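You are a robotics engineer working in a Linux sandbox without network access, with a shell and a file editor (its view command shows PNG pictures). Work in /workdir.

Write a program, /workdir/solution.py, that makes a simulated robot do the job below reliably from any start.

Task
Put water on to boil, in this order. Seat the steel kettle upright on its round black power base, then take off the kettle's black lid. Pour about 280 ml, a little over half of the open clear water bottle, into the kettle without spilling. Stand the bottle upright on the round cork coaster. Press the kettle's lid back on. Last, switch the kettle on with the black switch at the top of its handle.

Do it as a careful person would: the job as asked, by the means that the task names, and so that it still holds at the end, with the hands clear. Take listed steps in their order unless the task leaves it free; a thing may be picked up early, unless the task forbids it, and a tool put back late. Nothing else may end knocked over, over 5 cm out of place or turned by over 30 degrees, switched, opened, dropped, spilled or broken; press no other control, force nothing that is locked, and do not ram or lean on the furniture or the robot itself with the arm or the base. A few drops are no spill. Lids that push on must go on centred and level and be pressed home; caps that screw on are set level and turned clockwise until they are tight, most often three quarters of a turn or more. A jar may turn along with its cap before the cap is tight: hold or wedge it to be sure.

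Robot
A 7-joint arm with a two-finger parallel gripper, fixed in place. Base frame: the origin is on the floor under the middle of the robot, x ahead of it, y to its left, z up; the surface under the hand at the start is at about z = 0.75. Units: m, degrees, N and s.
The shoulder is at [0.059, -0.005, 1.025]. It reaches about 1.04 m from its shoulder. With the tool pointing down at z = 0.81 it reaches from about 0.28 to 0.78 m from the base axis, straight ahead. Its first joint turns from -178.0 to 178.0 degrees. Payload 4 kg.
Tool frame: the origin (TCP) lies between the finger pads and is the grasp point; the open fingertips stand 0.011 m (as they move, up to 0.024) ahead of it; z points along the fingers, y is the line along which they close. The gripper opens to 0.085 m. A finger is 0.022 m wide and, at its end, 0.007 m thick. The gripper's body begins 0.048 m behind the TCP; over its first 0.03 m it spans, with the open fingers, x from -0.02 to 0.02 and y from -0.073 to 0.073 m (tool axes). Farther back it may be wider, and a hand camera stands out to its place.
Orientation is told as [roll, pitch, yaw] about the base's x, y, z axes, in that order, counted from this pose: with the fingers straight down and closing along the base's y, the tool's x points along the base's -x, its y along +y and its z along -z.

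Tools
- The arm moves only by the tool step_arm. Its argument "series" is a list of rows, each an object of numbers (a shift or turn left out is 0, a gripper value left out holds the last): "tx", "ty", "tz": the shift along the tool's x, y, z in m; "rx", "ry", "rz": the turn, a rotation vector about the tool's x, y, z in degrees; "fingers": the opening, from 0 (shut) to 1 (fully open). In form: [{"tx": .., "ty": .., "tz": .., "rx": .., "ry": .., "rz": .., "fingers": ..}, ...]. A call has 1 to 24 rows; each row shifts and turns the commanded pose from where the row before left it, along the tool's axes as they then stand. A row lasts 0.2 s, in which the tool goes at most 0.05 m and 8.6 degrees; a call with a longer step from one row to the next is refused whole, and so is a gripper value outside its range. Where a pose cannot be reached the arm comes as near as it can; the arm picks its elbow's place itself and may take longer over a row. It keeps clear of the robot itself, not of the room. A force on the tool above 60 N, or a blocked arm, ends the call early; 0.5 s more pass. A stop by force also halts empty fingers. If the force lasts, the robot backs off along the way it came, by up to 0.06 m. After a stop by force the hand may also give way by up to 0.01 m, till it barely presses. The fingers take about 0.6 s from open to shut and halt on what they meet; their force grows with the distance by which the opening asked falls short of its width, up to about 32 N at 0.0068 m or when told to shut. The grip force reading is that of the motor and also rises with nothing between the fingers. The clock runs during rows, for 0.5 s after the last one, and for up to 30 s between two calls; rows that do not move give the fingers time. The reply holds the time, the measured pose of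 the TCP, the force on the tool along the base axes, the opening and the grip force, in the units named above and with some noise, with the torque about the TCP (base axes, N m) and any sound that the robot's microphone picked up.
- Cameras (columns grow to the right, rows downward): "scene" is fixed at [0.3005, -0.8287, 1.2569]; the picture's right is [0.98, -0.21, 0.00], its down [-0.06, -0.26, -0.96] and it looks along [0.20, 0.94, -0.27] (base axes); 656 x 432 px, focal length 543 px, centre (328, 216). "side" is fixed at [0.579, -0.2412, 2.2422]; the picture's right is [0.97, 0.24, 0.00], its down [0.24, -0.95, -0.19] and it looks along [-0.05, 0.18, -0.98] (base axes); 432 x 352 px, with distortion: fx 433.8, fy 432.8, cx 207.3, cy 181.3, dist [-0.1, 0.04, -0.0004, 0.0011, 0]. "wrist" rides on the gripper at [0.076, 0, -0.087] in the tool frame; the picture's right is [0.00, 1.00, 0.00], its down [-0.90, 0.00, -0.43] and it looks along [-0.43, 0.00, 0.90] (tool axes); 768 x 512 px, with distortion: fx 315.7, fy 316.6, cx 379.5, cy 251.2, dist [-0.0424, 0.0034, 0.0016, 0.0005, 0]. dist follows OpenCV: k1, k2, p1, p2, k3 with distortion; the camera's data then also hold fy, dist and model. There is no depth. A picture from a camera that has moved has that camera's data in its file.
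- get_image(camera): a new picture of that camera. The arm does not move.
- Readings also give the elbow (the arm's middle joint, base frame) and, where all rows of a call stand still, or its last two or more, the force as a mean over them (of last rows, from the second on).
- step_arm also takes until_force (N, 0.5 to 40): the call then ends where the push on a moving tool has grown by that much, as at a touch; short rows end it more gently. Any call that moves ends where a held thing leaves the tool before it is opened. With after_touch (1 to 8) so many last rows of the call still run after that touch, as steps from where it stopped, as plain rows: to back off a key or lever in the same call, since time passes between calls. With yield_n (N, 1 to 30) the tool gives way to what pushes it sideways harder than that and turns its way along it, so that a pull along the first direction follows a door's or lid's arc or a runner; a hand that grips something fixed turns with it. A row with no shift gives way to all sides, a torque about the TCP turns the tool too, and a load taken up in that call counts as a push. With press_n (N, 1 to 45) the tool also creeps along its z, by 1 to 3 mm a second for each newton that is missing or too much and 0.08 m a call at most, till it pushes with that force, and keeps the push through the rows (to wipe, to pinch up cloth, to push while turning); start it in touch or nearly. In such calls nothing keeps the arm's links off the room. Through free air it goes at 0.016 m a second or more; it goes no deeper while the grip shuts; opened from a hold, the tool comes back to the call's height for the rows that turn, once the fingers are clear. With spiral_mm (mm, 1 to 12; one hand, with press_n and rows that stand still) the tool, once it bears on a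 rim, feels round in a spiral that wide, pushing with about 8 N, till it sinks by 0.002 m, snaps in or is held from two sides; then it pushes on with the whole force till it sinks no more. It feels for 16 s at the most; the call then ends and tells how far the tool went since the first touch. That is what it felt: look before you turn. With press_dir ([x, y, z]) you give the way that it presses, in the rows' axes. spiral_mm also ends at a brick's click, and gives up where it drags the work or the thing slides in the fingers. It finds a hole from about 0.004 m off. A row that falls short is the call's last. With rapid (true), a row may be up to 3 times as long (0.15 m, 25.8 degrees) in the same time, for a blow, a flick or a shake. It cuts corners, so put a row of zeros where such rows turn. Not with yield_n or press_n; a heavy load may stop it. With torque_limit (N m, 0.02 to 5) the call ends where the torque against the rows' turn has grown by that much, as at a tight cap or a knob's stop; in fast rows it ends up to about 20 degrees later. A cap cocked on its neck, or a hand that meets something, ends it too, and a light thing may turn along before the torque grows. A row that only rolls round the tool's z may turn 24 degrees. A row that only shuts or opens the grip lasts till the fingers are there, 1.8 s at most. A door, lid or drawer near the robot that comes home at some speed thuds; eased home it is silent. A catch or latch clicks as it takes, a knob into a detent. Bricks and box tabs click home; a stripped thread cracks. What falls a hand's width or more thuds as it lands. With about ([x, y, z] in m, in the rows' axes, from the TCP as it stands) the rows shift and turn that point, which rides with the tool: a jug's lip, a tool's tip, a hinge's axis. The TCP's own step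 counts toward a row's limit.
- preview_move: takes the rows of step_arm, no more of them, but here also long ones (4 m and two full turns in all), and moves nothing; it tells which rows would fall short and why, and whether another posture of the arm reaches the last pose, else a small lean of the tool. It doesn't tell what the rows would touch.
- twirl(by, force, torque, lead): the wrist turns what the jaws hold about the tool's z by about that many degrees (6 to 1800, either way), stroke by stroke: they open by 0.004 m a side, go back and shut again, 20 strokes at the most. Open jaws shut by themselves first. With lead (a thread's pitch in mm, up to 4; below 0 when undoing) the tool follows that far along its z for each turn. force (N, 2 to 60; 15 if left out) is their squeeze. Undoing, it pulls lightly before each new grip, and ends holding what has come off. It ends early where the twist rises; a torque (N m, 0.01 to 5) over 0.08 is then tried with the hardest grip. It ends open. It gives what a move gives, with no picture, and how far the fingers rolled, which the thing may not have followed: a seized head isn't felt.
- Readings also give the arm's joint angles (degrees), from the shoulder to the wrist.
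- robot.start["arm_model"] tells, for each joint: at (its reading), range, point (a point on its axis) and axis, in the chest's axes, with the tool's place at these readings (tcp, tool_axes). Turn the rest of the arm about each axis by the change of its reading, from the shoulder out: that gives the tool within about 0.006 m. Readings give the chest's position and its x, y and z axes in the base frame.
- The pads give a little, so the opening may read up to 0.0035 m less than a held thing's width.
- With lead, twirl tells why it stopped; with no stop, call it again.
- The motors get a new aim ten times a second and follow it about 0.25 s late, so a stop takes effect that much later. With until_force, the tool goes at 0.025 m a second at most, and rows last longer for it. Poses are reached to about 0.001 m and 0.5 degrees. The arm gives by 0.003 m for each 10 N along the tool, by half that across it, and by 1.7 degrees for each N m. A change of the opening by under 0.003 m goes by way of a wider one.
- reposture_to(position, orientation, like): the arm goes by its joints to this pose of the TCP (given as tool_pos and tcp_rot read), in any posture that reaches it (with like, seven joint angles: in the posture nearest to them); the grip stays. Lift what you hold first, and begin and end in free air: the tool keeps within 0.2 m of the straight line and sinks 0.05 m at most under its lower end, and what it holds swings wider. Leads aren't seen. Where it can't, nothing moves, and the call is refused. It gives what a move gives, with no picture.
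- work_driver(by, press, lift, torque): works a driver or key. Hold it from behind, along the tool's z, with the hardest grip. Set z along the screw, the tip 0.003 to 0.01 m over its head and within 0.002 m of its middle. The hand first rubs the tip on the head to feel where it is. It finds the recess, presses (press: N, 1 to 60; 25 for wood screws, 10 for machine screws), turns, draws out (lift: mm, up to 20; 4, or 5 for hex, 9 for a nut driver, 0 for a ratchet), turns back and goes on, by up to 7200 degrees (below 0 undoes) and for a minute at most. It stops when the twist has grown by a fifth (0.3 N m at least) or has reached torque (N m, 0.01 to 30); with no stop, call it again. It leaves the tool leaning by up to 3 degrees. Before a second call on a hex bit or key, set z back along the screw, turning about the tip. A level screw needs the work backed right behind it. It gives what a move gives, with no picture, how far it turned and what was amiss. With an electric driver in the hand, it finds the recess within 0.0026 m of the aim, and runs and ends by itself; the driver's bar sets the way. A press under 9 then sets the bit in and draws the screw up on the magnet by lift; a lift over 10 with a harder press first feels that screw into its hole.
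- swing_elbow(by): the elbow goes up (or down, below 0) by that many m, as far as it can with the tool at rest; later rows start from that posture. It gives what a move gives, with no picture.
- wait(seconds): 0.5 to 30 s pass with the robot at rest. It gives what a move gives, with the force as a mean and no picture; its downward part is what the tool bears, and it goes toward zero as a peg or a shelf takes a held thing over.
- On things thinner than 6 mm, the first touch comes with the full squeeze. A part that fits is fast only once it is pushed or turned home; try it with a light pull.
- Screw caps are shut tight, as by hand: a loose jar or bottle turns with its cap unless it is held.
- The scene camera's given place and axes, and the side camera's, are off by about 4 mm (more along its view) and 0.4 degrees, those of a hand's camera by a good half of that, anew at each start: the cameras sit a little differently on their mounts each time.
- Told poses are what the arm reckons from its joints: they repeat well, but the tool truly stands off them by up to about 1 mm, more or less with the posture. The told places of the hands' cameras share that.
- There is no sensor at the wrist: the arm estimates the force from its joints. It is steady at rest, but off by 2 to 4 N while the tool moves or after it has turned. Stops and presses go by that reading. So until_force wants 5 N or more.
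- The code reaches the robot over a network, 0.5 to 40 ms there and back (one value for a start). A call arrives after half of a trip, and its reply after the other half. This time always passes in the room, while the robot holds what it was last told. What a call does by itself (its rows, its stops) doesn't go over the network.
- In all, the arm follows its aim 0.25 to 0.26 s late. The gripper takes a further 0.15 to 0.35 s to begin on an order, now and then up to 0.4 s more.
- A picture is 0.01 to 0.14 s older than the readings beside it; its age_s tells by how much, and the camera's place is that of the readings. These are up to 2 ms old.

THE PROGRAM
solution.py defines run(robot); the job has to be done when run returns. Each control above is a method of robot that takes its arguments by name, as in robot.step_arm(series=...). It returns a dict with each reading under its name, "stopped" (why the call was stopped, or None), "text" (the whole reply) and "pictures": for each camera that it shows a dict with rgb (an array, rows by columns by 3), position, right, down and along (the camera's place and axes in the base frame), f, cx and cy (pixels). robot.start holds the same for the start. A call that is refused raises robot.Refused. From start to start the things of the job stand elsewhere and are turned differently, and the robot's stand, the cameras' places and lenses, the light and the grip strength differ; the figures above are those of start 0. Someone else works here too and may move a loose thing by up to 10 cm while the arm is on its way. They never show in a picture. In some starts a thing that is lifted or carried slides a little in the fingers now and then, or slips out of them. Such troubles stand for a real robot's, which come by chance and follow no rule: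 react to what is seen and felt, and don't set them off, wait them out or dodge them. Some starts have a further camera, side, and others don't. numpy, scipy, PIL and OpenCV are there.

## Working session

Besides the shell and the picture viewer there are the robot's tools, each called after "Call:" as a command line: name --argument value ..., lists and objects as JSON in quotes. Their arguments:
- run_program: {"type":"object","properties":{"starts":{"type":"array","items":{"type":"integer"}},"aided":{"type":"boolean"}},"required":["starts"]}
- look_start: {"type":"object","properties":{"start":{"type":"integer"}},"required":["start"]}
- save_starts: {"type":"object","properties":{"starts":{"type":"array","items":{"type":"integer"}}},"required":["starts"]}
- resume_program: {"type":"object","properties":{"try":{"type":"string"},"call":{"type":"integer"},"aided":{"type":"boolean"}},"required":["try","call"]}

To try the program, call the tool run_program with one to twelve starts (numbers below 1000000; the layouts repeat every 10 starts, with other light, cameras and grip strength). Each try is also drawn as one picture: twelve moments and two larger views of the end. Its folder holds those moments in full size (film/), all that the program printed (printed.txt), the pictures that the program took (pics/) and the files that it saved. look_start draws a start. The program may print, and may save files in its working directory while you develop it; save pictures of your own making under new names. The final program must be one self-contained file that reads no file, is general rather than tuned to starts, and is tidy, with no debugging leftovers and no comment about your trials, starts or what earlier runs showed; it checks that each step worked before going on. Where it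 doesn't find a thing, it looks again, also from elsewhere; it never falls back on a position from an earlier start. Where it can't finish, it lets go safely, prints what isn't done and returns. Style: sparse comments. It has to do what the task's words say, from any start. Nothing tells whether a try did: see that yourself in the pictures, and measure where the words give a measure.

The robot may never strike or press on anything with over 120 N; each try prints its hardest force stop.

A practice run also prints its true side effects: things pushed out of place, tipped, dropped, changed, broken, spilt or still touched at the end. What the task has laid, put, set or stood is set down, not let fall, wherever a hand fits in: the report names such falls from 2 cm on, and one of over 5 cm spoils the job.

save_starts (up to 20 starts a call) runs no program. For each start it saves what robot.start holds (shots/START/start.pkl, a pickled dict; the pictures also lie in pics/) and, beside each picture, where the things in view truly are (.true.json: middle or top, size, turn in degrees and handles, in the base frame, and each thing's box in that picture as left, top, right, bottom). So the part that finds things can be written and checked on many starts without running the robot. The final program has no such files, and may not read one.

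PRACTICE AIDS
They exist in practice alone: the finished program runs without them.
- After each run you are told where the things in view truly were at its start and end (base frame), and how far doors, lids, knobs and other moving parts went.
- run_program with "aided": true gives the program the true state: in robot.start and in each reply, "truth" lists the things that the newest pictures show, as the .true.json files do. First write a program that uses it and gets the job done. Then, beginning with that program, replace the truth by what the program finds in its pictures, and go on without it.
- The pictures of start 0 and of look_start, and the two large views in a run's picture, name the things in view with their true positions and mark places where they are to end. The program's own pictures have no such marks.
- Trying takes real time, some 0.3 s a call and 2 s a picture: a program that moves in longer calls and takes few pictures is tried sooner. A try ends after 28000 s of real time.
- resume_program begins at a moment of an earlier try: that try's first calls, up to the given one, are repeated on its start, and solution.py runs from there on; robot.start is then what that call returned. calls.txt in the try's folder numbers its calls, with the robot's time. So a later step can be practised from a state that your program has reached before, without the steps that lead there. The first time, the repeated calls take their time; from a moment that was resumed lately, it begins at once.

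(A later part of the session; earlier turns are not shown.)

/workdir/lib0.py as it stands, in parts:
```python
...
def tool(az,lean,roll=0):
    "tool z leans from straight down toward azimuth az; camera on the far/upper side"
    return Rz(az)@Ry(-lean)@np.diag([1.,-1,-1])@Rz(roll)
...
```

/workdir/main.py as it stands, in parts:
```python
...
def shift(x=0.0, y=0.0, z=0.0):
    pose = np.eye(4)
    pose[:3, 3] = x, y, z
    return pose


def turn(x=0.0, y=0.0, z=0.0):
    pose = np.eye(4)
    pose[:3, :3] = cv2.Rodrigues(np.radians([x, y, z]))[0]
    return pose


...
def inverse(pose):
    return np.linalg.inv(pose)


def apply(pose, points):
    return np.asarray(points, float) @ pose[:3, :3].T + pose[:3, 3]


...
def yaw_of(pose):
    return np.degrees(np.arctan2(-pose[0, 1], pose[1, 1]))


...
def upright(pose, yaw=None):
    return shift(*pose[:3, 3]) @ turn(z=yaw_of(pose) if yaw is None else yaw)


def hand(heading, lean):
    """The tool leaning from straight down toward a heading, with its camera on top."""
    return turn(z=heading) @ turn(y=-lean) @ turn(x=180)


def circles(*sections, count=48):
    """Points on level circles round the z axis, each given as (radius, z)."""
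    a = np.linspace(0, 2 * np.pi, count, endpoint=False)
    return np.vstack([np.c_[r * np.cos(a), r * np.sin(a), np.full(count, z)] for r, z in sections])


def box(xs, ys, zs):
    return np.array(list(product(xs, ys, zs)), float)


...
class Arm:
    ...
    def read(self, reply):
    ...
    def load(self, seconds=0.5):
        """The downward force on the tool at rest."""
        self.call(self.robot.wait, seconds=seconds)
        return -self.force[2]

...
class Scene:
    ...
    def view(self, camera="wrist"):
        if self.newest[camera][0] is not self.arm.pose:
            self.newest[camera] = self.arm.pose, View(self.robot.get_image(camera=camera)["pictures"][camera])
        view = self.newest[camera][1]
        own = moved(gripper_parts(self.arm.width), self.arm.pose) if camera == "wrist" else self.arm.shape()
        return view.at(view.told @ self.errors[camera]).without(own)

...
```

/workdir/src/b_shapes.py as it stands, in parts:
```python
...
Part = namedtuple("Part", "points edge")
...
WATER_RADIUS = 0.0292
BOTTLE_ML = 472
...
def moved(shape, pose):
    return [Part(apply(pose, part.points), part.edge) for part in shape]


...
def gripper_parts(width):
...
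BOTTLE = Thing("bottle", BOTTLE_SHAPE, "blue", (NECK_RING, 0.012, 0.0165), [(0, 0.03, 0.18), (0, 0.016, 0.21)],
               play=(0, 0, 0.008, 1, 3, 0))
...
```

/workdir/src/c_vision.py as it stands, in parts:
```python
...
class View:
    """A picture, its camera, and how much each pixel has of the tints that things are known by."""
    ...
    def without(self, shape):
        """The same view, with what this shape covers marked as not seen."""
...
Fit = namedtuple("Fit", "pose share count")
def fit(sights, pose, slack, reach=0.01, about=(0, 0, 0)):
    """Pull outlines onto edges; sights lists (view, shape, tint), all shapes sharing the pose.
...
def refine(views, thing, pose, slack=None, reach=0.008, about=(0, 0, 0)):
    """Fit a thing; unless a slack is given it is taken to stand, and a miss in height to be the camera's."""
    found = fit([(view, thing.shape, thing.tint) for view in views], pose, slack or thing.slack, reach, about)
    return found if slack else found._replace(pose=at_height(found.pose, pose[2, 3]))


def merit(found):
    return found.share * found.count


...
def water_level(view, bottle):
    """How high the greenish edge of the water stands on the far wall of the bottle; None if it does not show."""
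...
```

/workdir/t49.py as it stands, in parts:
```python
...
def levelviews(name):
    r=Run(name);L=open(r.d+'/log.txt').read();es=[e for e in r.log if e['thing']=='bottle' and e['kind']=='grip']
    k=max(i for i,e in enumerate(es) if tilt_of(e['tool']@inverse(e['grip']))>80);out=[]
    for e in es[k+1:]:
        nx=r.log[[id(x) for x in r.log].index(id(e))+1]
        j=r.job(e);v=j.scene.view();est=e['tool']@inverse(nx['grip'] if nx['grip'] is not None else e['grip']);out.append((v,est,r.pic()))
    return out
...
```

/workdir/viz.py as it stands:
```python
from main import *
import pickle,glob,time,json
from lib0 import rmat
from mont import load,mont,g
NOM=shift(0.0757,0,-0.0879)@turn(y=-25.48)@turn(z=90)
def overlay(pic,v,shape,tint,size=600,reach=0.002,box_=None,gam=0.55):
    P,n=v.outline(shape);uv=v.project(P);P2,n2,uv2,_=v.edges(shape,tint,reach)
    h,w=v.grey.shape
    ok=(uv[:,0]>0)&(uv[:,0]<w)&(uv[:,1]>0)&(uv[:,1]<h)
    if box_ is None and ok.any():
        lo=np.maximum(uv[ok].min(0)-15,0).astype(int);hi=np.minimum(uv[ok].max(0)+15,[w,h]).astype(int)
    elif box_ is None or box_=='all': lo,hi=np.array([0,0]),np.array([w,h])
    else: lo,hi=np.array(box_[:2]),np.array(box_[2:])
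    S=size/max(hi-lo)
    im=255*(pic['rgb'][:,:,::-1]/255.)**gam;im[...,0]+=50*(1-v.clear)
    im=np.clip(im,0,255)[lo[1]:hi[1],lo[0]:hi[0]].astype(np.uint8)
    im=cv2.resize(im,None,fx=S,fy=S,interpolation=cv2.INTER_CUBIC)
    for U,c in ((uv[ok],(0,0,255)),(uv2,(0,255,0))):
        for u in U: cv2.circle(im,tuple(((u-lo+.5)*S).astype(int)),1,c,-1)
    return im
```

Call:
run_program --starts '[210,211,212,213,214,215,216,217,218,219]'

```text
start 210: the program ran to its end; ended at 296 s after 183 calls; force stops 0; side effects: none; picture: runs/059_start210/film.png
truly, at the start (base frame, m): steel kettle middle [0.661, 0.225, 0.839], turned 20.0 degrees; kettle base top [0.557, 0.003, 0.763], turned -155.0 degrees; water bottle middle [0.695, -0.211, 0.854], turned -24.0 degrees; coaster top [0.39, -0.017, 0.756], turned 99.0 degrees; kettle switch middle [0.723, 0.248, 0.93], turned to 0.0 degrees (shut 0.0, open 14.0); kettle lid middle [0.637, 0.217, 0.912], turned 20.0 degrees
truly, at the end (base frame, m): steel kettle middle [0.574, -0.016, 0.852], turned -44.0 degrees; water bottle middle [0.389, -0.022, 0.86], turned 51.0 degrees; coaster top [0.39, -0.017, 0.756], turned 99.0 degrees; kettle switch middle [0.621, -0.062, 0.939], turned to 14.0 degrees (shut 0.0, open 14.0); kettle lid middle [0.556, 0.002, 0.925], turned -44.0 degrees; kettle base middle [0.557, 0.003, 0.761], turned -78.0 degrees; kettle cord middle [0.775, -0.094, 0.772]; bottle cap middle [0.59, -0.21, 0.757], turned -90.0 degrees; coaster middle [0.39, -0.017, 0.753], turned 99.0 degrees; mug middle [0.515, -0.35, 0.797], turned -125.0 degrees
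truly, parts that move: kettle switch turns from 0 (shut) to 14 (open) degrees: 0 at the start, 0 to 14 on the way, 14 at the end
About 279 ml are poured.

start 211: the program ran to its end; ended at 343 s after 225 calls; force stops 0; side effects: none; picture: runs/059_start211/film.png
truly, at the start (base frame, m): steel kettle middle [0.557, 0.095, 0.839], turned 148.0 degrees; kettle base top [0.833, 0.102, 0.763], turned 167.0 degrees; water bottle middle [0.689, -0.306, 0.854], turned -54.0 degrees; coaster top [0.296, 0.047, 0.756], turned -152.0 degrees; kettle switch middle [0.501, 0.13, 0.93], turned to 0.0 degrees (shut 0.0, open 14.0); kettle lid middle [0.578, 0.081, 0.912], turned 148.0 degrees
truly, at the end (base frame, m): steel kettle middle [0.805, 0.108, 0.852], turned 165.0 degrees; water bottle middle [0.295, 0.043, 0.86], turned 54.0 degrees; coaster top [0.296, 0.047, 0.756], turned -152.0 degrees; kettle switch middle [0.742, 0.125, 0.939], turned to 14.0 degrees (shut 0.0, open 14.0); kettle lid middle [0.83, 0.102, 0.925], turned 165.0 degrees; kettle base middle [0.833, 0.102, 0.761], turned -116.0 degrees; white curtain middle [0.999, 0.086, 1.351], its own corners [[0.984, 0.437, 0.752], [1.069, -0.299, 0.751], [1.021, -0.213, 1.964], [0.979, 0.399, 1.965]], 5% lying open; kettle cord middle [0.918, -0.035, 0.76]; white tray middle [0.726, 0.429, 0.758], turned -88.0 degrees; face cloth middle [0.724, 0.442, 0.764], its own corners [[0.589, 0.396, 0.773], [0.591, 0.487, 0.773], [0.853, 0.486, 0.77], [0.85, 0.394, 0.767]], 36% lying open
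truly, parts that move: kettle switch turns from 0 (shut) to 14 (open) degrees: 0 at the start, 0 to 14 on the way, 14 at the end
Setback: no safe way within reach was found.
About 284 ml are poured.

start 212: the program ran to its end; ended at 267 s after 177 calls; force stops 0; side effects: none; picture: runs/059_start212/film.png
truly, at the start (base frame, m): steel kettle middle [0.472, 0.077, 0.839], turned 51.0 degrees; kettle base top [0.654, 0.001, 0.763], turned 81.0 degrees; water bottle middle [0.73, -0.296, 0.854], turned 161.0 degrees; coaster top [0.296, -0.026, 0.756], turned -11.0 degrees; kettle switch middle [0.513, 0.129, 0.93], turned to 0.0 degrees (shut 0.0, open 14.0); kettle lid middle [0.456, 0.058, 0.912], turned 51.0 degrees
truly, at the end (base frame, m): steel kettle middle [0.658, 0.024, 0.852], turned 76.0 degrees; water bottle middle [0.295, -0.026, 0.86], turned 87.0 degrees; coaster top [0.296, -0.026, 0.756], turned -11.0 degrees; kettle switch middle [0.675, 0.088, 0.939], turned to 14.0 degrees (shut 0.0, open 14.0); kettle lid middle [0.652, 0.0, 0.925], turned 76.0 degrees; kettle base middle [0.654, 0.001, 0.761], turned 158.0 degrees; kettle cord middle [0.779, -0.034, 0.776]; white curtain middle [0.949, 0.036, 1.351], its own corners [[0.934, 0.387, 0.752], [1.019, -0.349, 0.751], [0.971, -0.263, 1.964], [0.929, 0.349, 1.965]], 5% lying open; white tray middle [0.676, 0.379, 0.758], turned -88.0 degrees; face cloth middle [0.674, 0.392, 0.764], its own corners [[0.539, 0.346, 0.773], [0.541, 0.437, 0.773], [0.803, 0.436, 0.77], [0.8, 0.344, 0.767]], 36% lying open
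truly, parts that move: kettle switch turns from 0 (shut) to 14 (open) degrees: 0 at the start, 0 to 14 on the way, 14 at the end; cutlery drawer slides from 0 (shut) to 310 (open) mm: 0 at the start, 0 to 0 on the way, 0 at the end; sundries drawer slides from 0 (shut) to 310 (open) mm: 0 at the start, 0 to 0 on the way, 0 at the end
About 283 ml are poured.

start 213: the program ran to its end; ended at 286 s after 188 calls; force stops 0; side effects: none; picture: runs/059_start213/film.png
truly, at the start (base frame, m): steel kettle middle [0.56, 0.127, 0.839], turned 90.0 degrees; kettle base top [0.714, 0.091, 0.763], turned 166.0 degrees; water bottle middle [0.645, -0.14, 0.854], turned -72.0 degrees; coaster top [0.442, -0.242, 0.756], turned -70.0 degrees; kettle switch middle [0.56, 0.193, 0.93], turned to 0.0 degrees (shut 0.0, open 14.0); kettle lid middle [0.56, 0.102, 0.912], turned 90.0 degrees
truly, at the end (base frame, m): steel kettle middle [0.689, 0.097, 0.852], turned 166.0 degrees; water bottle middle [0.446, -0.239, 0.86], turned 170.0 degrees; coaster top [0.442, -0.242, 0.756], turned -70.0 degrees; kettle switch middle [0.625, 0.113, 0.939], turned to 14.0 degrees (shut 0.0, open 14.0); kettle lid middle [0.713, 0.091, 0.925], turned 166.0 degrees; kettle base middle [0.714, 0.091, 0.761], turned -117.0 degrees; white tray middle [0.726, 0.379, 0.758], turned -88.0 degrees; kettle cord middle [0.841, -0.086, 0.769]; face cloth middle [0.724, 0.392, 0.764], its own corners [[0.589, 0.346, 0.773], [0.591, 0.437, 0.773], [0.853, 0.436, 0.77], [0.85, 0.344, 0.767]], 36% lying open
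truly, parts that move: kettle switch turns from 0 (shut) to 14 (open) degrees: 0 at the start, 0 to 14 on the way, 14 at the end; cutlery drawer slides from 0 (shut) to 310 (open) mm: 0 at the start, 0 to 0 on the way, 0 at the end
About 283 ml are poured.

start 214: the program ran to its end; ended at 354 s after 243 calls; force stops 0; side effects: none; picture: runs/059_start214/film.png
truly, at the start (base frame, m): steel kettle middle [0.644, 0.242, 0.839], turned 85.0 degrees; kettle base top [0.668, -0.015, 0.763], turned -20.0 degrees; water bottle middle [0.649, -0.271, 0.854], turned 173.0 degrees; coaster top [0.298, -0.078, 0.756], turned -96.0 degrees; kettle switch middle [0.65, 0.308, 0.93], turned to 0.0 degrees (shut 0.0, open 14.0)
truly, at the end (base frame, m): steel kettle middle [0.679, 0.009, 0.852], turned 60.0 degrees; water bottle middle [0.301, -0.076, 0.86], turned 111.0 degrees; coaster top [0.297, -0.078, 0.756], turned -96.0 degrees; kettle switch middle [0.713, 0.066, 0.939], turned to 14.0 degrees (shut 0.0, open 14.0); kettle lid middle [0.667, -0.012, 0.925], turned 59.0 degrees; kettle base middle [0.668, -0.015, 0.761], turned 57.0 degrees; kettle cord middle [0.856, 0.019, 0.76]; white curtain middle [0.949, 0.136, 1.351], its own corners [[0.934, 0.487, 0.752], [1.019, -0.249, 0.751], [0.971, -0.162, 1.964], [0.929, 0.449, 1.965]], 5% lying open; socket lead middle [0.975, -0.127, 0.865]; bottle cap middle [0.59, -0.16, 0.757], turned -90.0 degrees
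truly, parts that move: kettle switch turns from 0 (shut) to 14 (open) degrees: 0 at the start, 0 to 14 on the way, 14 at the end; cutlery drawer slides from 0 (shut) to 310 (open) mm: 0 at the start, 0 to 0 on the way, 0 at the end
Setback: no safe way within reach was found.
About 353 ml are poured.
Setback: the bottle is not on the coaster.

start 215: the program ran to its end; ended at 293 s after 192 calls; force stops 0; side effects: none; picture: runs/059_start215/film.png
truly, at the start (base frame, m): steel kettle middle [0.545, 0.243, 0.839], turned 151.0 degrees; kettle base top [0.805, -0.001, 0.763], turned 5.0 degrees; water bottle middle [0.771, -0.349, 0.854], turned 27.0 degrees; coaster top [0.389, -0.191, 0.756], turned -153.0 degrees; kettle switch middle [0.487, 0.275, 0.93], turned to 0.0 degrees (shut 0.0, open 14.0); kettle lid middle [0.567, 0.231, 0.912], turned 151.0 degrees
truly, at the end (base frame, m): steel kettle middle [0.778, 0.004, 0.852], turned 165.0 degrees; water bottle middle [0.388, -0.185, 0.86], turned -48.0 degrees; coaster top [0.389, -0.191, 0.756], turned -153.0 degrees; kettle switch middle [0.714, 0.021, 0.939], turned to 14.0 degrees (shut 0.0, open 14.0); kettle lid middle [0.802, -0.002, 0.925], turned 164.0 degrees; kettle base middle [0.805, -0.001, 0.761], turned 82.0 degrees; kettle cord middle [0.94, 0.017, 0.76]; bottle cap middle [0.64, -0.21, 0.757], turned -90.0 degrees; white curtain middle [0.999, 0.086, 1.351], its own corners [[0.984, 0.437, 0.752], [1.069, -0.299, 0.751], [1.021, -0.213, 1.964], [0.979, 0.399, 1.965]], 5% lying open
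truly, parts that move: kettle switch turns from 0 (shut) to 14 (open) degrees: 0 at the start, 0 to 14 on the way, 14 at the end
About 290 ml are poured.

start 216: the program ran to its end; ended at 286 s after 183 calls; force stops 0; side effects: none; picture: runs/059_start216/film.png
truly, at the start (base frame, m): steel kettle middle [0.51, 0.177, 0.839], turned 90.0 degrees; kettle base top [0.654, 0.196, 0.763], turned 150.0 degrees; water bottle middle [0.569, -0.049, 0.854], turned 132.0 degrees; coaster top [0.375, 0.012, 0.756], turned -156.0 degrees; kettle switch middle [0.51, 0.243, 0.93], turned to 0.0 degrees (shut 0.0, open 14.0); kettle lid middle [0.51, 0.152, 0.912], turned 90.0 degrees; coaster middle [0.375, 0.012, 0.753], turned -156.0 degrees
truly, at the end (base frame, m): steel kettle middle [0.632, 0.203, 0.852], turned 165.0 degrees; water bottle middle [0.376, 0.014, 0.86], turned 104.0 degrees; coaster top [0.375, 0.012, 0.756], turned -156.0 degrees; kettle switch middle [0.568, 0.22, 0.939], turned to 14.0 degrees (shut 0.0, open 14.0); kettle lid middle [0.656, 0.197, 0.925], turned 165.0 degrees; kettle base middle [0.654, 0.196, 0.761], turned -133.0 degrees; white tray middle [0.676, 0.429, 0.758], turned -88.0 degrees; face cloth middle [0.674, 0.442, 0.764], its own corners [[0.539, 0.396, 0.773], [0.541, 0.487, 0.773], [0.803, 0.486, 0.77], [0.8, 0.394, 0.767]], 36% lying open; coaster middle [0.375, 0.012, 0.753], turned -156.0 degrees; kettle cord middle [0.773, -0.004, 0.776]
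truly, parts that move: kettle switch turns from 0 (shut) to 14 (open) degrees: 0 at the start, 0 to 14 on the way, 14 at the end; cutlery drawer slides from 0 (shut) to 310 (open) mm: 0 at the start, 0 to 0 on the way, 0 at the end
About 258 ml are poured.

start 217: the program ran to its end; ended at 303 s after 192 calls; force stops 0; side effects: none; picture: runs/059_start217/film.png
truly, at the start (base frame, m): steel kettle middle [0.47, 0.264, 0.839], turned 40.0 degrees; kettle base top [0.744, 0.02, 0.763], turned 99.0 degrees; water bottle middle [0.664, -0.299, 0.854], turned -86.0 degrees; coaster top [0.313, -0.086, 0.756], turned -166.0 degrees; kettle switch middle [0.521, 0.307, 0.93], turned to 0.0 degrees (shut 0.0, open 14.0); kettle lid middle [0.451, 0.248, 0.912], turned 40.0 degrees
truly, at the end (base frame, m): steel kettle middle [0.762, 0.001, 0.852], turned -45.0 degrees; water bottle middle [0.314, -0.076, 0.86], turned -104.0 degrees; coaster top [0.313, -0.086, 0.756], turned -166.0 degrees; kettle switch middle [0.809, -0.046, 0.939], turned to 14.0 degrees (shut 0.0, open 14.0); kettle lid middle [0.745, 0.018, 0.925], turned -45.0 degrees; kettle cord middle [0.834, -0.011, 0.76]; kettle base middle [0.744, 0.02, 0.761], turned 176.0 degrees; white curtain middle [0.949, 0.136, 1.351], its own corners [[0.934, 0.487, 0.752], [1.019, -0.249, 0.751], [0.971, -0.163, 1.964], [0.929, 0.449, 1.965]], 5% lying open; bottle cap middle [0.59, -0.16, 0.757], turned -90.0 degrees
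truly, parts that move: kettle switch turns from 0 (shut) to 14 (open) degrees: 0 at the start, 0 to 14 on the way, 14 at the end; sundries drawer slides from 0 (shut) to 310 (open) mm: 0 at the start, 0 to 0 on the way, 0 at the end
About 317 ml are poured.

start 218: the program ran to its end; ended at 308 s after 195 calls; force stops 0; side effects: none; picture: runs/059_start218/film.png
truly, at the start (base frame, m): steel kettle middle [0.616, 0.09, 0.839], turned 149.0 degrees; kettle base top [0.806, -0.034, 0.763], turned 10.0 degrees; water bottle middle [0.541, -0.118, 0.854], turned -108.0 degrees; coaster top [0.353, -0.279, 0.756], turned 153.0 degrees; kettle switch middle [0.56, 0.124, 0.93], turned to 0.0 degrees (shut 0.0, open 14.0); coaster middle [0.353, -0.279, 0.753], turned 153.0 degrees
truly, at the end (base frame, m): steel kettle middle [0.78, -0.047, 0.852], turned -150.0 degrees; water bottle middle [0.355, -0.278, 0.86], turned -120.0 degrees; coaster top [0.353, -0.279, 0.756], turned 153.0 degrees; kettle switch middle [0.723, -0.08, 0.939], turned to 14.0 degrees (shut 0.0, open 14.0); kettle lid middle [0.802, -0.035, 0.925], turned -150.0 degrees; kettle base middle [0.806, -0.034, 0.761], turned 87.0 degrees; socket lead middle [0.975, -0.227, 0.865]; kettle cord middle [0.916, -0.023, 0.76]; bottle cap middle [0.59, -0.26, 0.757], turned -90.0 degrees; white curtain middle [0.949, 0.036, 1.351], its own corners [[0.934, 0.387, 0.752], [1.019, -0.349, 0.751], [0.971, -0.263, 1.964], [0.929, 0.349, 1.965]], 5% lying open
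truly, parts that move: kettle switch turns from 0 (shut) to 14 (open) degrees: 0 at the start, 0 to 14 on the way, 14 at the end
About 313 ml are poured.

start 219: the program ran to its end; ended at 271 s after 178 calls; force stops 0; side effects: none; picture: runs/059_start219/film.png
truly, at the start (base frame, m): steel kettle middle [0.602, 0.217, 0.839], turned 93.0 degrees; kettle base top [0.754, -0.004, 0.763], turned 105.0 degrees; water bottle middle [0.75, -0.208, 0.854], turned -138.0 degrees; coaster top [0.301, -0.099, 0.756], turned -84.0 degrees; kettle switch middle [0.598, 0.283, 0.93], turned to 0.0 degrees (shut 0.0, open 14.0); kettle lid middle [0.603, 0.192, 0.912], turned 93.0 degrees; coaster middle [0.301, -0.099, 0.753], turned -84.0 degrees; mug middle [0.515, -0.3, 0.797], turned -125.0 degrees; bottle cap middle [0.59, -0.16, 0.757], turned -90.0 degrees
truly, at the end (base frame, m): steel kettle middle [0.727, 0.002, 0.852], turned 165.0 degrees; water bottle middle [0.297, -0.101, 0.86], turned 132.0 degrees; coaster top [0.301, -0.099, 0.756], turned -85.0 degrees; kettle switch middle [0.663, 0.019, 0.939], turned to 14.0 degrees (shut 0.0, open 14.0); kettle lid middle [0.751, -0.004, 0.925], turned 165.0 degrees; kettle base middle [0.754, -0.004, 0.761], turned -178.0 degrees; kettle cord middle [0.821, 0.016, 0.765]; bottle cap middle [0.59, -0.16, 0.757], turned -90.0 degrees; socket lead middle [0.975, -0.127, 0.865]; white curtain middle [0.949, 0.136, 1.351], its own corners [[0.934, 0.487, 0.752], [1.019, -0.249, 0.751], [0.971, -0.162, 1.964], [0.929, 0.449, 1.965]], 5% lying open; mug middle [0.515, -0.3, 0.797], turned -125.0 degrees
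truly, parts that move: kettle switch turns from 0 (shut) to 14 (open) degrees: 0 at the start, 0 to 14 on the way, 14 at the end; sundries drawer slides from 0 (shut) to 310 (open) mm: 0 at the start, 0 to 0 on the way, 0 at the end
About 264 ml are poured.
```

```bash
cd /workdir && cat > t51.py <<'P'
from t49 import *
def disc(view,bottle,level):
    v=copy(view);c=np.log(view.rgb+.05);v.tints={'water':cv2.GaussianBlur((c[...,1]-c[...,0]).astype(np.float32),(0,0),1.2)*8}
    shape=[Part(circles((WATER_RADIUS,0)),True),Part(box((-.04,-.004),(-.04,.04),(0,.001)),False)]
    f=Fit(upright(bottle@shift(z=level)),0,0)
    for _ in range(2): f=fit([(v,shape,'water')],f.pose,(.02,.02,.04,0,0,0),.006)
    z=(inverse(bottle)@f.pose)[:3,3]
    return z,f,v,shape
ml=lambda l:round(BOTTLE_ML-1e6*np.pi*WATER_RADIUS**2*l)
if __name__=='__main__':
  ims=[];R=[]
  for d in sorted(sum((glob.glob(f'runs/{a}*') for a in sys.argv[1:]),[])):
    L=open(d+'/log.txt').read()
    if '== close_kettle' not in L: continue
    errs=re.findall(r'grip bottle .*tilt (\S+) ERR \[(.*?)\]',L);k=max(i for i,e in enumerate(errs) if float(e[0])>80);out=[]
    for (v,est,p),e in list(zip(levelviews(d[5:]),errs[k+1:]))[:2]:
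        c=apply(est,(0,0,.1045))-np.array(e[1].split(),float)/1000;T=shift(*c)@turn(z=yaw_of(est))@shift(z=-.1045)
        a,b=water_level(v,est),water_level(v,T)
        if not a or not b: continue
        z,f,v2,sh=disc(v,est,a);R.append((ml(a),ml(b),ml(z[2])));out.append(f"{ml(a)}/{ml(b)}/{ml(z[2])} {f.share:.1f}")
        if len(out)==1 and len(ims)<8: ims.append(cv2.resize(overlay(p,v2,moved(sh,f.pose),'water',300),(300,220)))
    print(d[-3:],*out[:1],end=' | ')
  R=np.array(R);print('\n',R.mean(0),R.std(0),(R-R[:,1:2]).std(0))
  cv2.imwrite('v/a.png',np.vstack([np.hstack(ims[:4]),np.hstack(ims[4:8])]))
P
python3 t51.py 057 058 029
```

```text
120 272/275/302 0.9 | 127 276/284/305 1.0 | 133 272/272/283 1.0 | 139 280/266/293 1.0 | 141 283/286/293 1.0 | 142 274/272/287 1.0 | 144 284/278/304 1.0 | 145 267/251/282 1.0 | 146 260/263/283 1.0 | 148 297/297/311 1.0 | 160 294/278/315 1.0 | 162 298/289/291 1.0 | 163 327/298/308 1.0 | 165 262/271/291 0.9 | 167 309/299/320 1.0 | 161 263/270/275 1.0 | 164 289/286/318 1.0 | 170 293/291/313 0.9 | 171 276/286/285 1.0 | 172 282/275/299 1.0 | 173 283/272/290 1.0 | 174 293/283/292 1.0 | 175 286/291/306 0.8 | 176 284/267/279 1.0 | 177 282/283/298 1.0 | 178 302/274/286 0.8 | 179 282/280/302 1.0 | 
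 [284.8846 279.7115 297.4615] [16.1146 11.1067 12.3763] [11.5521  0.      8.7396]
```

View /workdir/v/a.png

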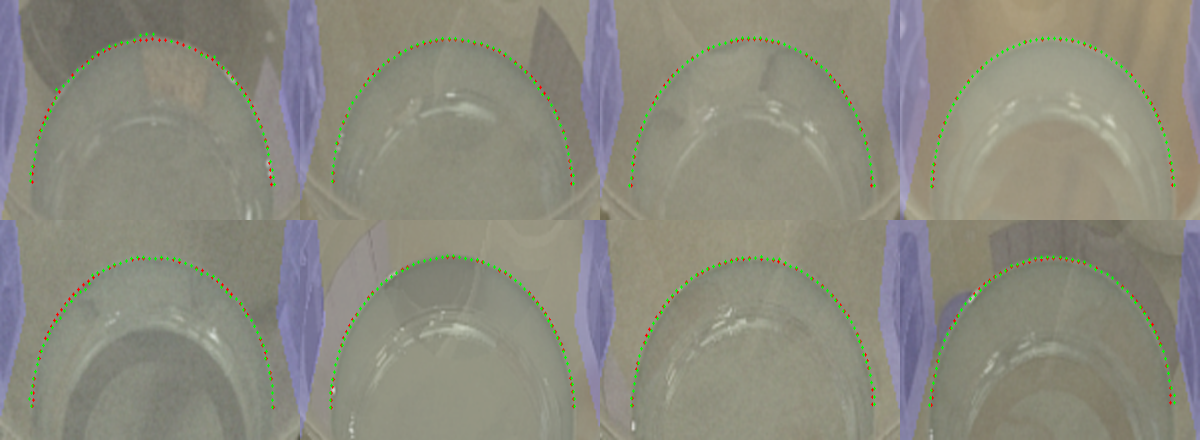

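```bash
cd /workdir && grep -n "1\.5" runs/059_start214/calls.txt | grep wait | head -3 | cut -c1-150; cat > t52.py <<'P'
from t51 import *
G=shift(-0.003, 0, 0.116) @ hand(0, 62)
def measure(d):
    C=open(d+'/calls.txt').read().splitlines();fs=[f for f in sorted(glob.glob(d+'/pics/*.png')) if '/000_' not in f];out=[]
    for f in fs:
        if 'wrist' not in f: continue
        J=json.load(open(f[:-4]+'.json'));al=np.array(J.get('along',J.get('looks along',0)),float)
        if abs(al[2]+.8)>.12 or abs(J['right'][2])>.05 or J['position'][2]>1.3: continue
        p=load(f);v=View(p);tool=v.told@inverse(NOM);v=v.without(moved(gripper_parts(.056),tool));b=upright(tool@inverse(G))
        if v.tints['blue'][:230,280:480].max()<.3 or (v.tints['blue'][:230,280:480]>.2).mean()<.03: continue
        fr=max((refine([v],BOTTLE,refine([v],BOTTLE,b@shift(x,0,z),(.01,.01,.01,0,0,0),.012).pose,(.01,.01,.01,0,0,0),.004) for x in (-.008,0,.008) for z in (0,-.01)),key=merit)
        lv=water_level(v,fr.pose)
        if fr.share<.55 or not lv: continue
        z,ff,*_=disc(v,fr.pose,lv)
        if ff.share>.7 and z[2]>.03: out.append((ml(z[2])-18,round(np.degrees(np.arctan2(z[0],.13))),round(np.degrees(np.arctan2(z[1],.13)))))
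    return out
for d in sorted(sum((glob.glob(f'runs/{a}*') for a in sys.argv[1:]),[])): print(d[-3:],*(f'{a}({b},{c})' for a,b,c in measure(d)[:4]),end=' | ')
P
python3 t52.py 058; echo; python3 t52.py 059
```

```text
161 257(1,-1) 259(2,0) | 164 300(2,-1) 301(2,-1) | 170 295(3,0) 295(1,0) | 171 266(1,-1) 268(1,0) | 172 281(2,0) 282(2,0) | 173 272(1,-1) 271(1,0) | 174 274(0,-1) 275(-1,1) 266(-1,1) 267(-1,1) | 175 289(1,-1) 289(1,-1) | 176 261(1,0) 262(1,0) | 177 280(2,0) 281(2,0) | 178 268(-1,0) 267(-2,0) 268(-2,0) | 179 284(2,1) 288(2,0) 284(2,0) | 
210 266(0,0) 267(0,-1) | 211 262(4,0) 261(1,0) 286(0,-1) | 212 271(1,-1) 273(1,0) | 213 273(1,0) 274(1,0) | 214 284(0,0) 285(-3,0) 311(-1,-1) 282(0,0) | 215 290(2,-2) 289(2,0) 289(1,-1) 289(1,-1) | 216 256(1,0) 256(1,1) 370(2,0) 371(4,0) | 217 | 218 | 219 279(3,-1) 279(3,0) | 
```

```bash
cd /workdir && sed -i "s/for x in (-.008,0,.008) for z in (0,-.01))/for x in (-.016,-.008,0,.008,.016) for z in (0,-.01,-.02))/; s/\[:230,280:480\]>.2).mean()<.03/[:230,280:480]>.2).mean()<.005/; s/abs(al\[2\]+.8)>.12/abs(al[2]+.8)>.19/; s/abs(J\['right'\]\[2\])>.05/abs(J['right'][2])>.09/" t52.py && python3 t52.py 059_start217 059_start218 059_start211; echo; python3 - <<'P'
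from viz import *
ims=[]
for s in (217,218):
    d=f'runs/059_start{s}';fs=[f for f in sorted(glob.glob(d+'/pics/*wrist.png'))]
    k=max(i for i,f in enumerate(fs) if abs(json.load(open(f[:-4]+'.json'))['right'][2])>.95)
    ims.append(np.hstack([cv2.resize(cv2.imread(f)[:,200:560],(225,320)) for f in fs[k-2:k+3]]))
cv2.imwrite('v/a.png',np.vstack(ims))
P
```

```text
211 262(4,0) 261(1,0) 286(0,-1) | 217 | 218 | 
```

View /workdir/v/a.png

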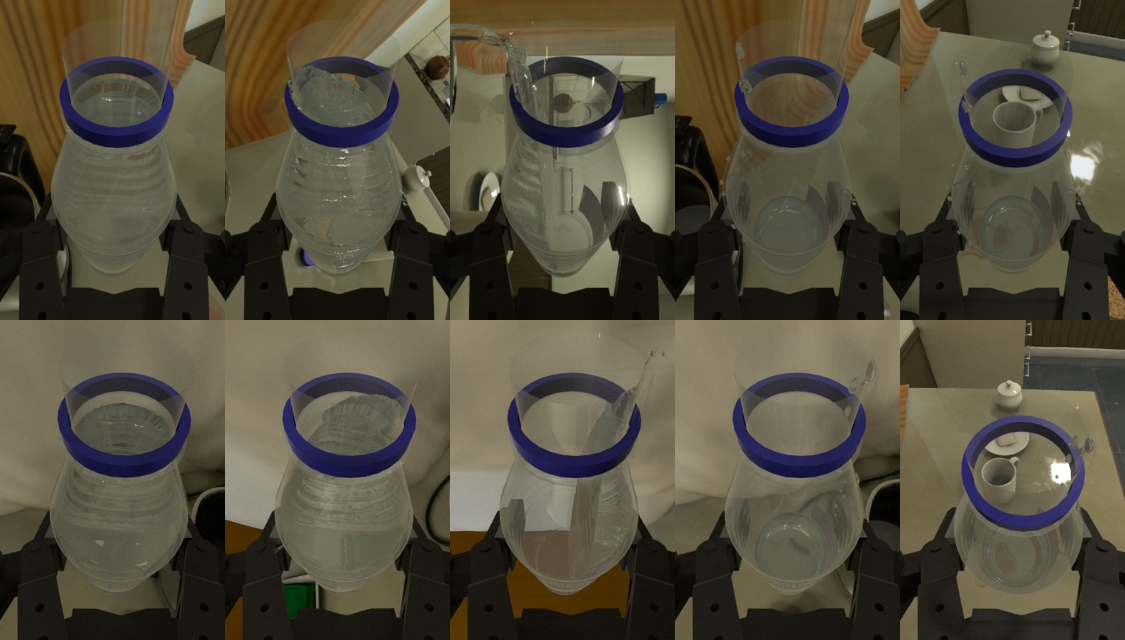

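```bash
cd /workdir && cat > t52.py <<'P'
from t51 import *
def measure(d):
    fs=sorted(glob.glob(d+'/pics/*wrist.png'));out=[]
    k=max(i for i,f in enumerate(fs) if abs((J:=json.load(open(f[:-4]+'.json')))['right'][2])>.95 and J['position'][2]>.93 and (View(load(f)).tints['blue'][:300,280:480]>.2).mean()>.01)
    for f in fs[k+1:k+3]:
        p=load(f);v=View(p);tool=v.told@inverse(NOM);v=v.without(moved(gripper_parts(.056),tool));b=shift(*tool[:3,3])@turn(z=np.degrees(np.arctan2(tool[1,2],tool[0,2])))@shift(.003,0,-.116)
        fr=max((refine([v],BOTTLE,refine([v],BOTTLE,b@shift(x,0,z),(.01,.01,.01,0,0,0),.012).pose,(.01,.01,.01,0,0,0),.004) for x in (-.008,0,.008) for z in (0,-.01)),key=merit)
        z,ff,*_=max((disc(v,fr.pose,lv) for lv in (water_level(v,fr.pose) or .07,)),key=lambda r:merit(r[1]))
        out.append(f"{ml(z[2])-18}({fr.share:.1f},{ff.share:.1f})")
    return out
for d in sorted(sum((glob.glob(f'runs/{a}*') for a in sys.argv[1:]),[])): print(d[-3:],*measure(d),end=' | ')
P
python3 t52.py 059; echo; python3 t52.py 030
```

```text
210 266(1.0,0.9) 266(1.0,1.0) | 211 262(0.8,1.0) 261(1.0,1.0) | 212 272(1.0,1.0) 273(1.0,1.0) | 213 272(1.0,1.0) 274(1.0,1.0) | 214 284(1.0,1.0) 284(1.0,1.0) | 215 289(0.9,0.9) 289(1.0,0.9) | 216 256(1.0,1.0) 257(1.0,1.0) | 217 308(0.8,1.0) 308(0.5,1.0) | 218 279(1.0,1.0) 280(0.8,0.8) | 219 280(0.9,0.9) 279(0.7,1.0) | 
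200 316(0.7,0.9) 316(0.6,0.9) | 201 258(1.0,0.9) 257(1.0,1.0) | 202 257(1.0,1.0) 260(1.0,1.0) | 203 285(0.7,1.0) 285(1.0,1.0) | 204 296(0.6,1.0) 296(0.9,0.9) | 205 271(1.0,0.8) 270(1.0,1.0) | 206 262(0.8,1.0) 263(1.0,1.0) | 207 275(1.0,1.0) 280(0.8,1.0) | 208 258(1.0,0.8) 253(0.9,0.8) | 209 275(0.9,1.0) 276(1.0,1.0) | 
```

```bash
cd /workdir && ls && cmp solution.py sol_059.py && wc solution.py && ls -d */ | head -50
```

```text
M4.npy
ba.py
build.sh
dbg.py
e1.py
e2.py
e3.py
e4.py
e5.py
e6.py
e7.py
e8.py
e9.py
e_1.py
e_2.py
e_3.py
e_4.py
e_5.py
e_6.py
e_7.py
e_8.py
e_9.py
ed.py
fake.py
lg.sh
lib0.py
log.txt
main.py
mkexp.py
mont.py
p1.py
pics
rp.py
runs
sh.py
shots
sol_030.py
sol_059.py
solution.py
src
src_bak5
src_bak6
src_bak7
src_bak8
src_bak9
start0
t1.py
t10.py
t11.py
t12.py
t13.py
t14.py
t15.py
t16.py
t17.py
t18.py
t19.py
t2.py
t20.py
t21.py
t22.py
t23.py
t24.py
t25.py
t26.py
t27.py
t28.py
t29.py
t3.py
t30.py
t31.py
t32.py
t33.py
t34.py
t35.py
t36.py
t37.py
t38.py
t39.py
t4.py
t40.py
t41.py
t42.py
t43.py
t44.py
t45.py
t46.py
t47.py
t48.py
t49.py
t5.py
t50.py
t51.py
t52.py
t6.py
t7.py
t8.py
t9.py
v
viz.py
x1.py
x2.py
x3.py
 1680  8802 79502 solution.py
pics/
runs/
shots/
src/
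src_bak5/
src_bak6/
src_bak7/
src_bak8/
src_bak9/
start0/
v/
```

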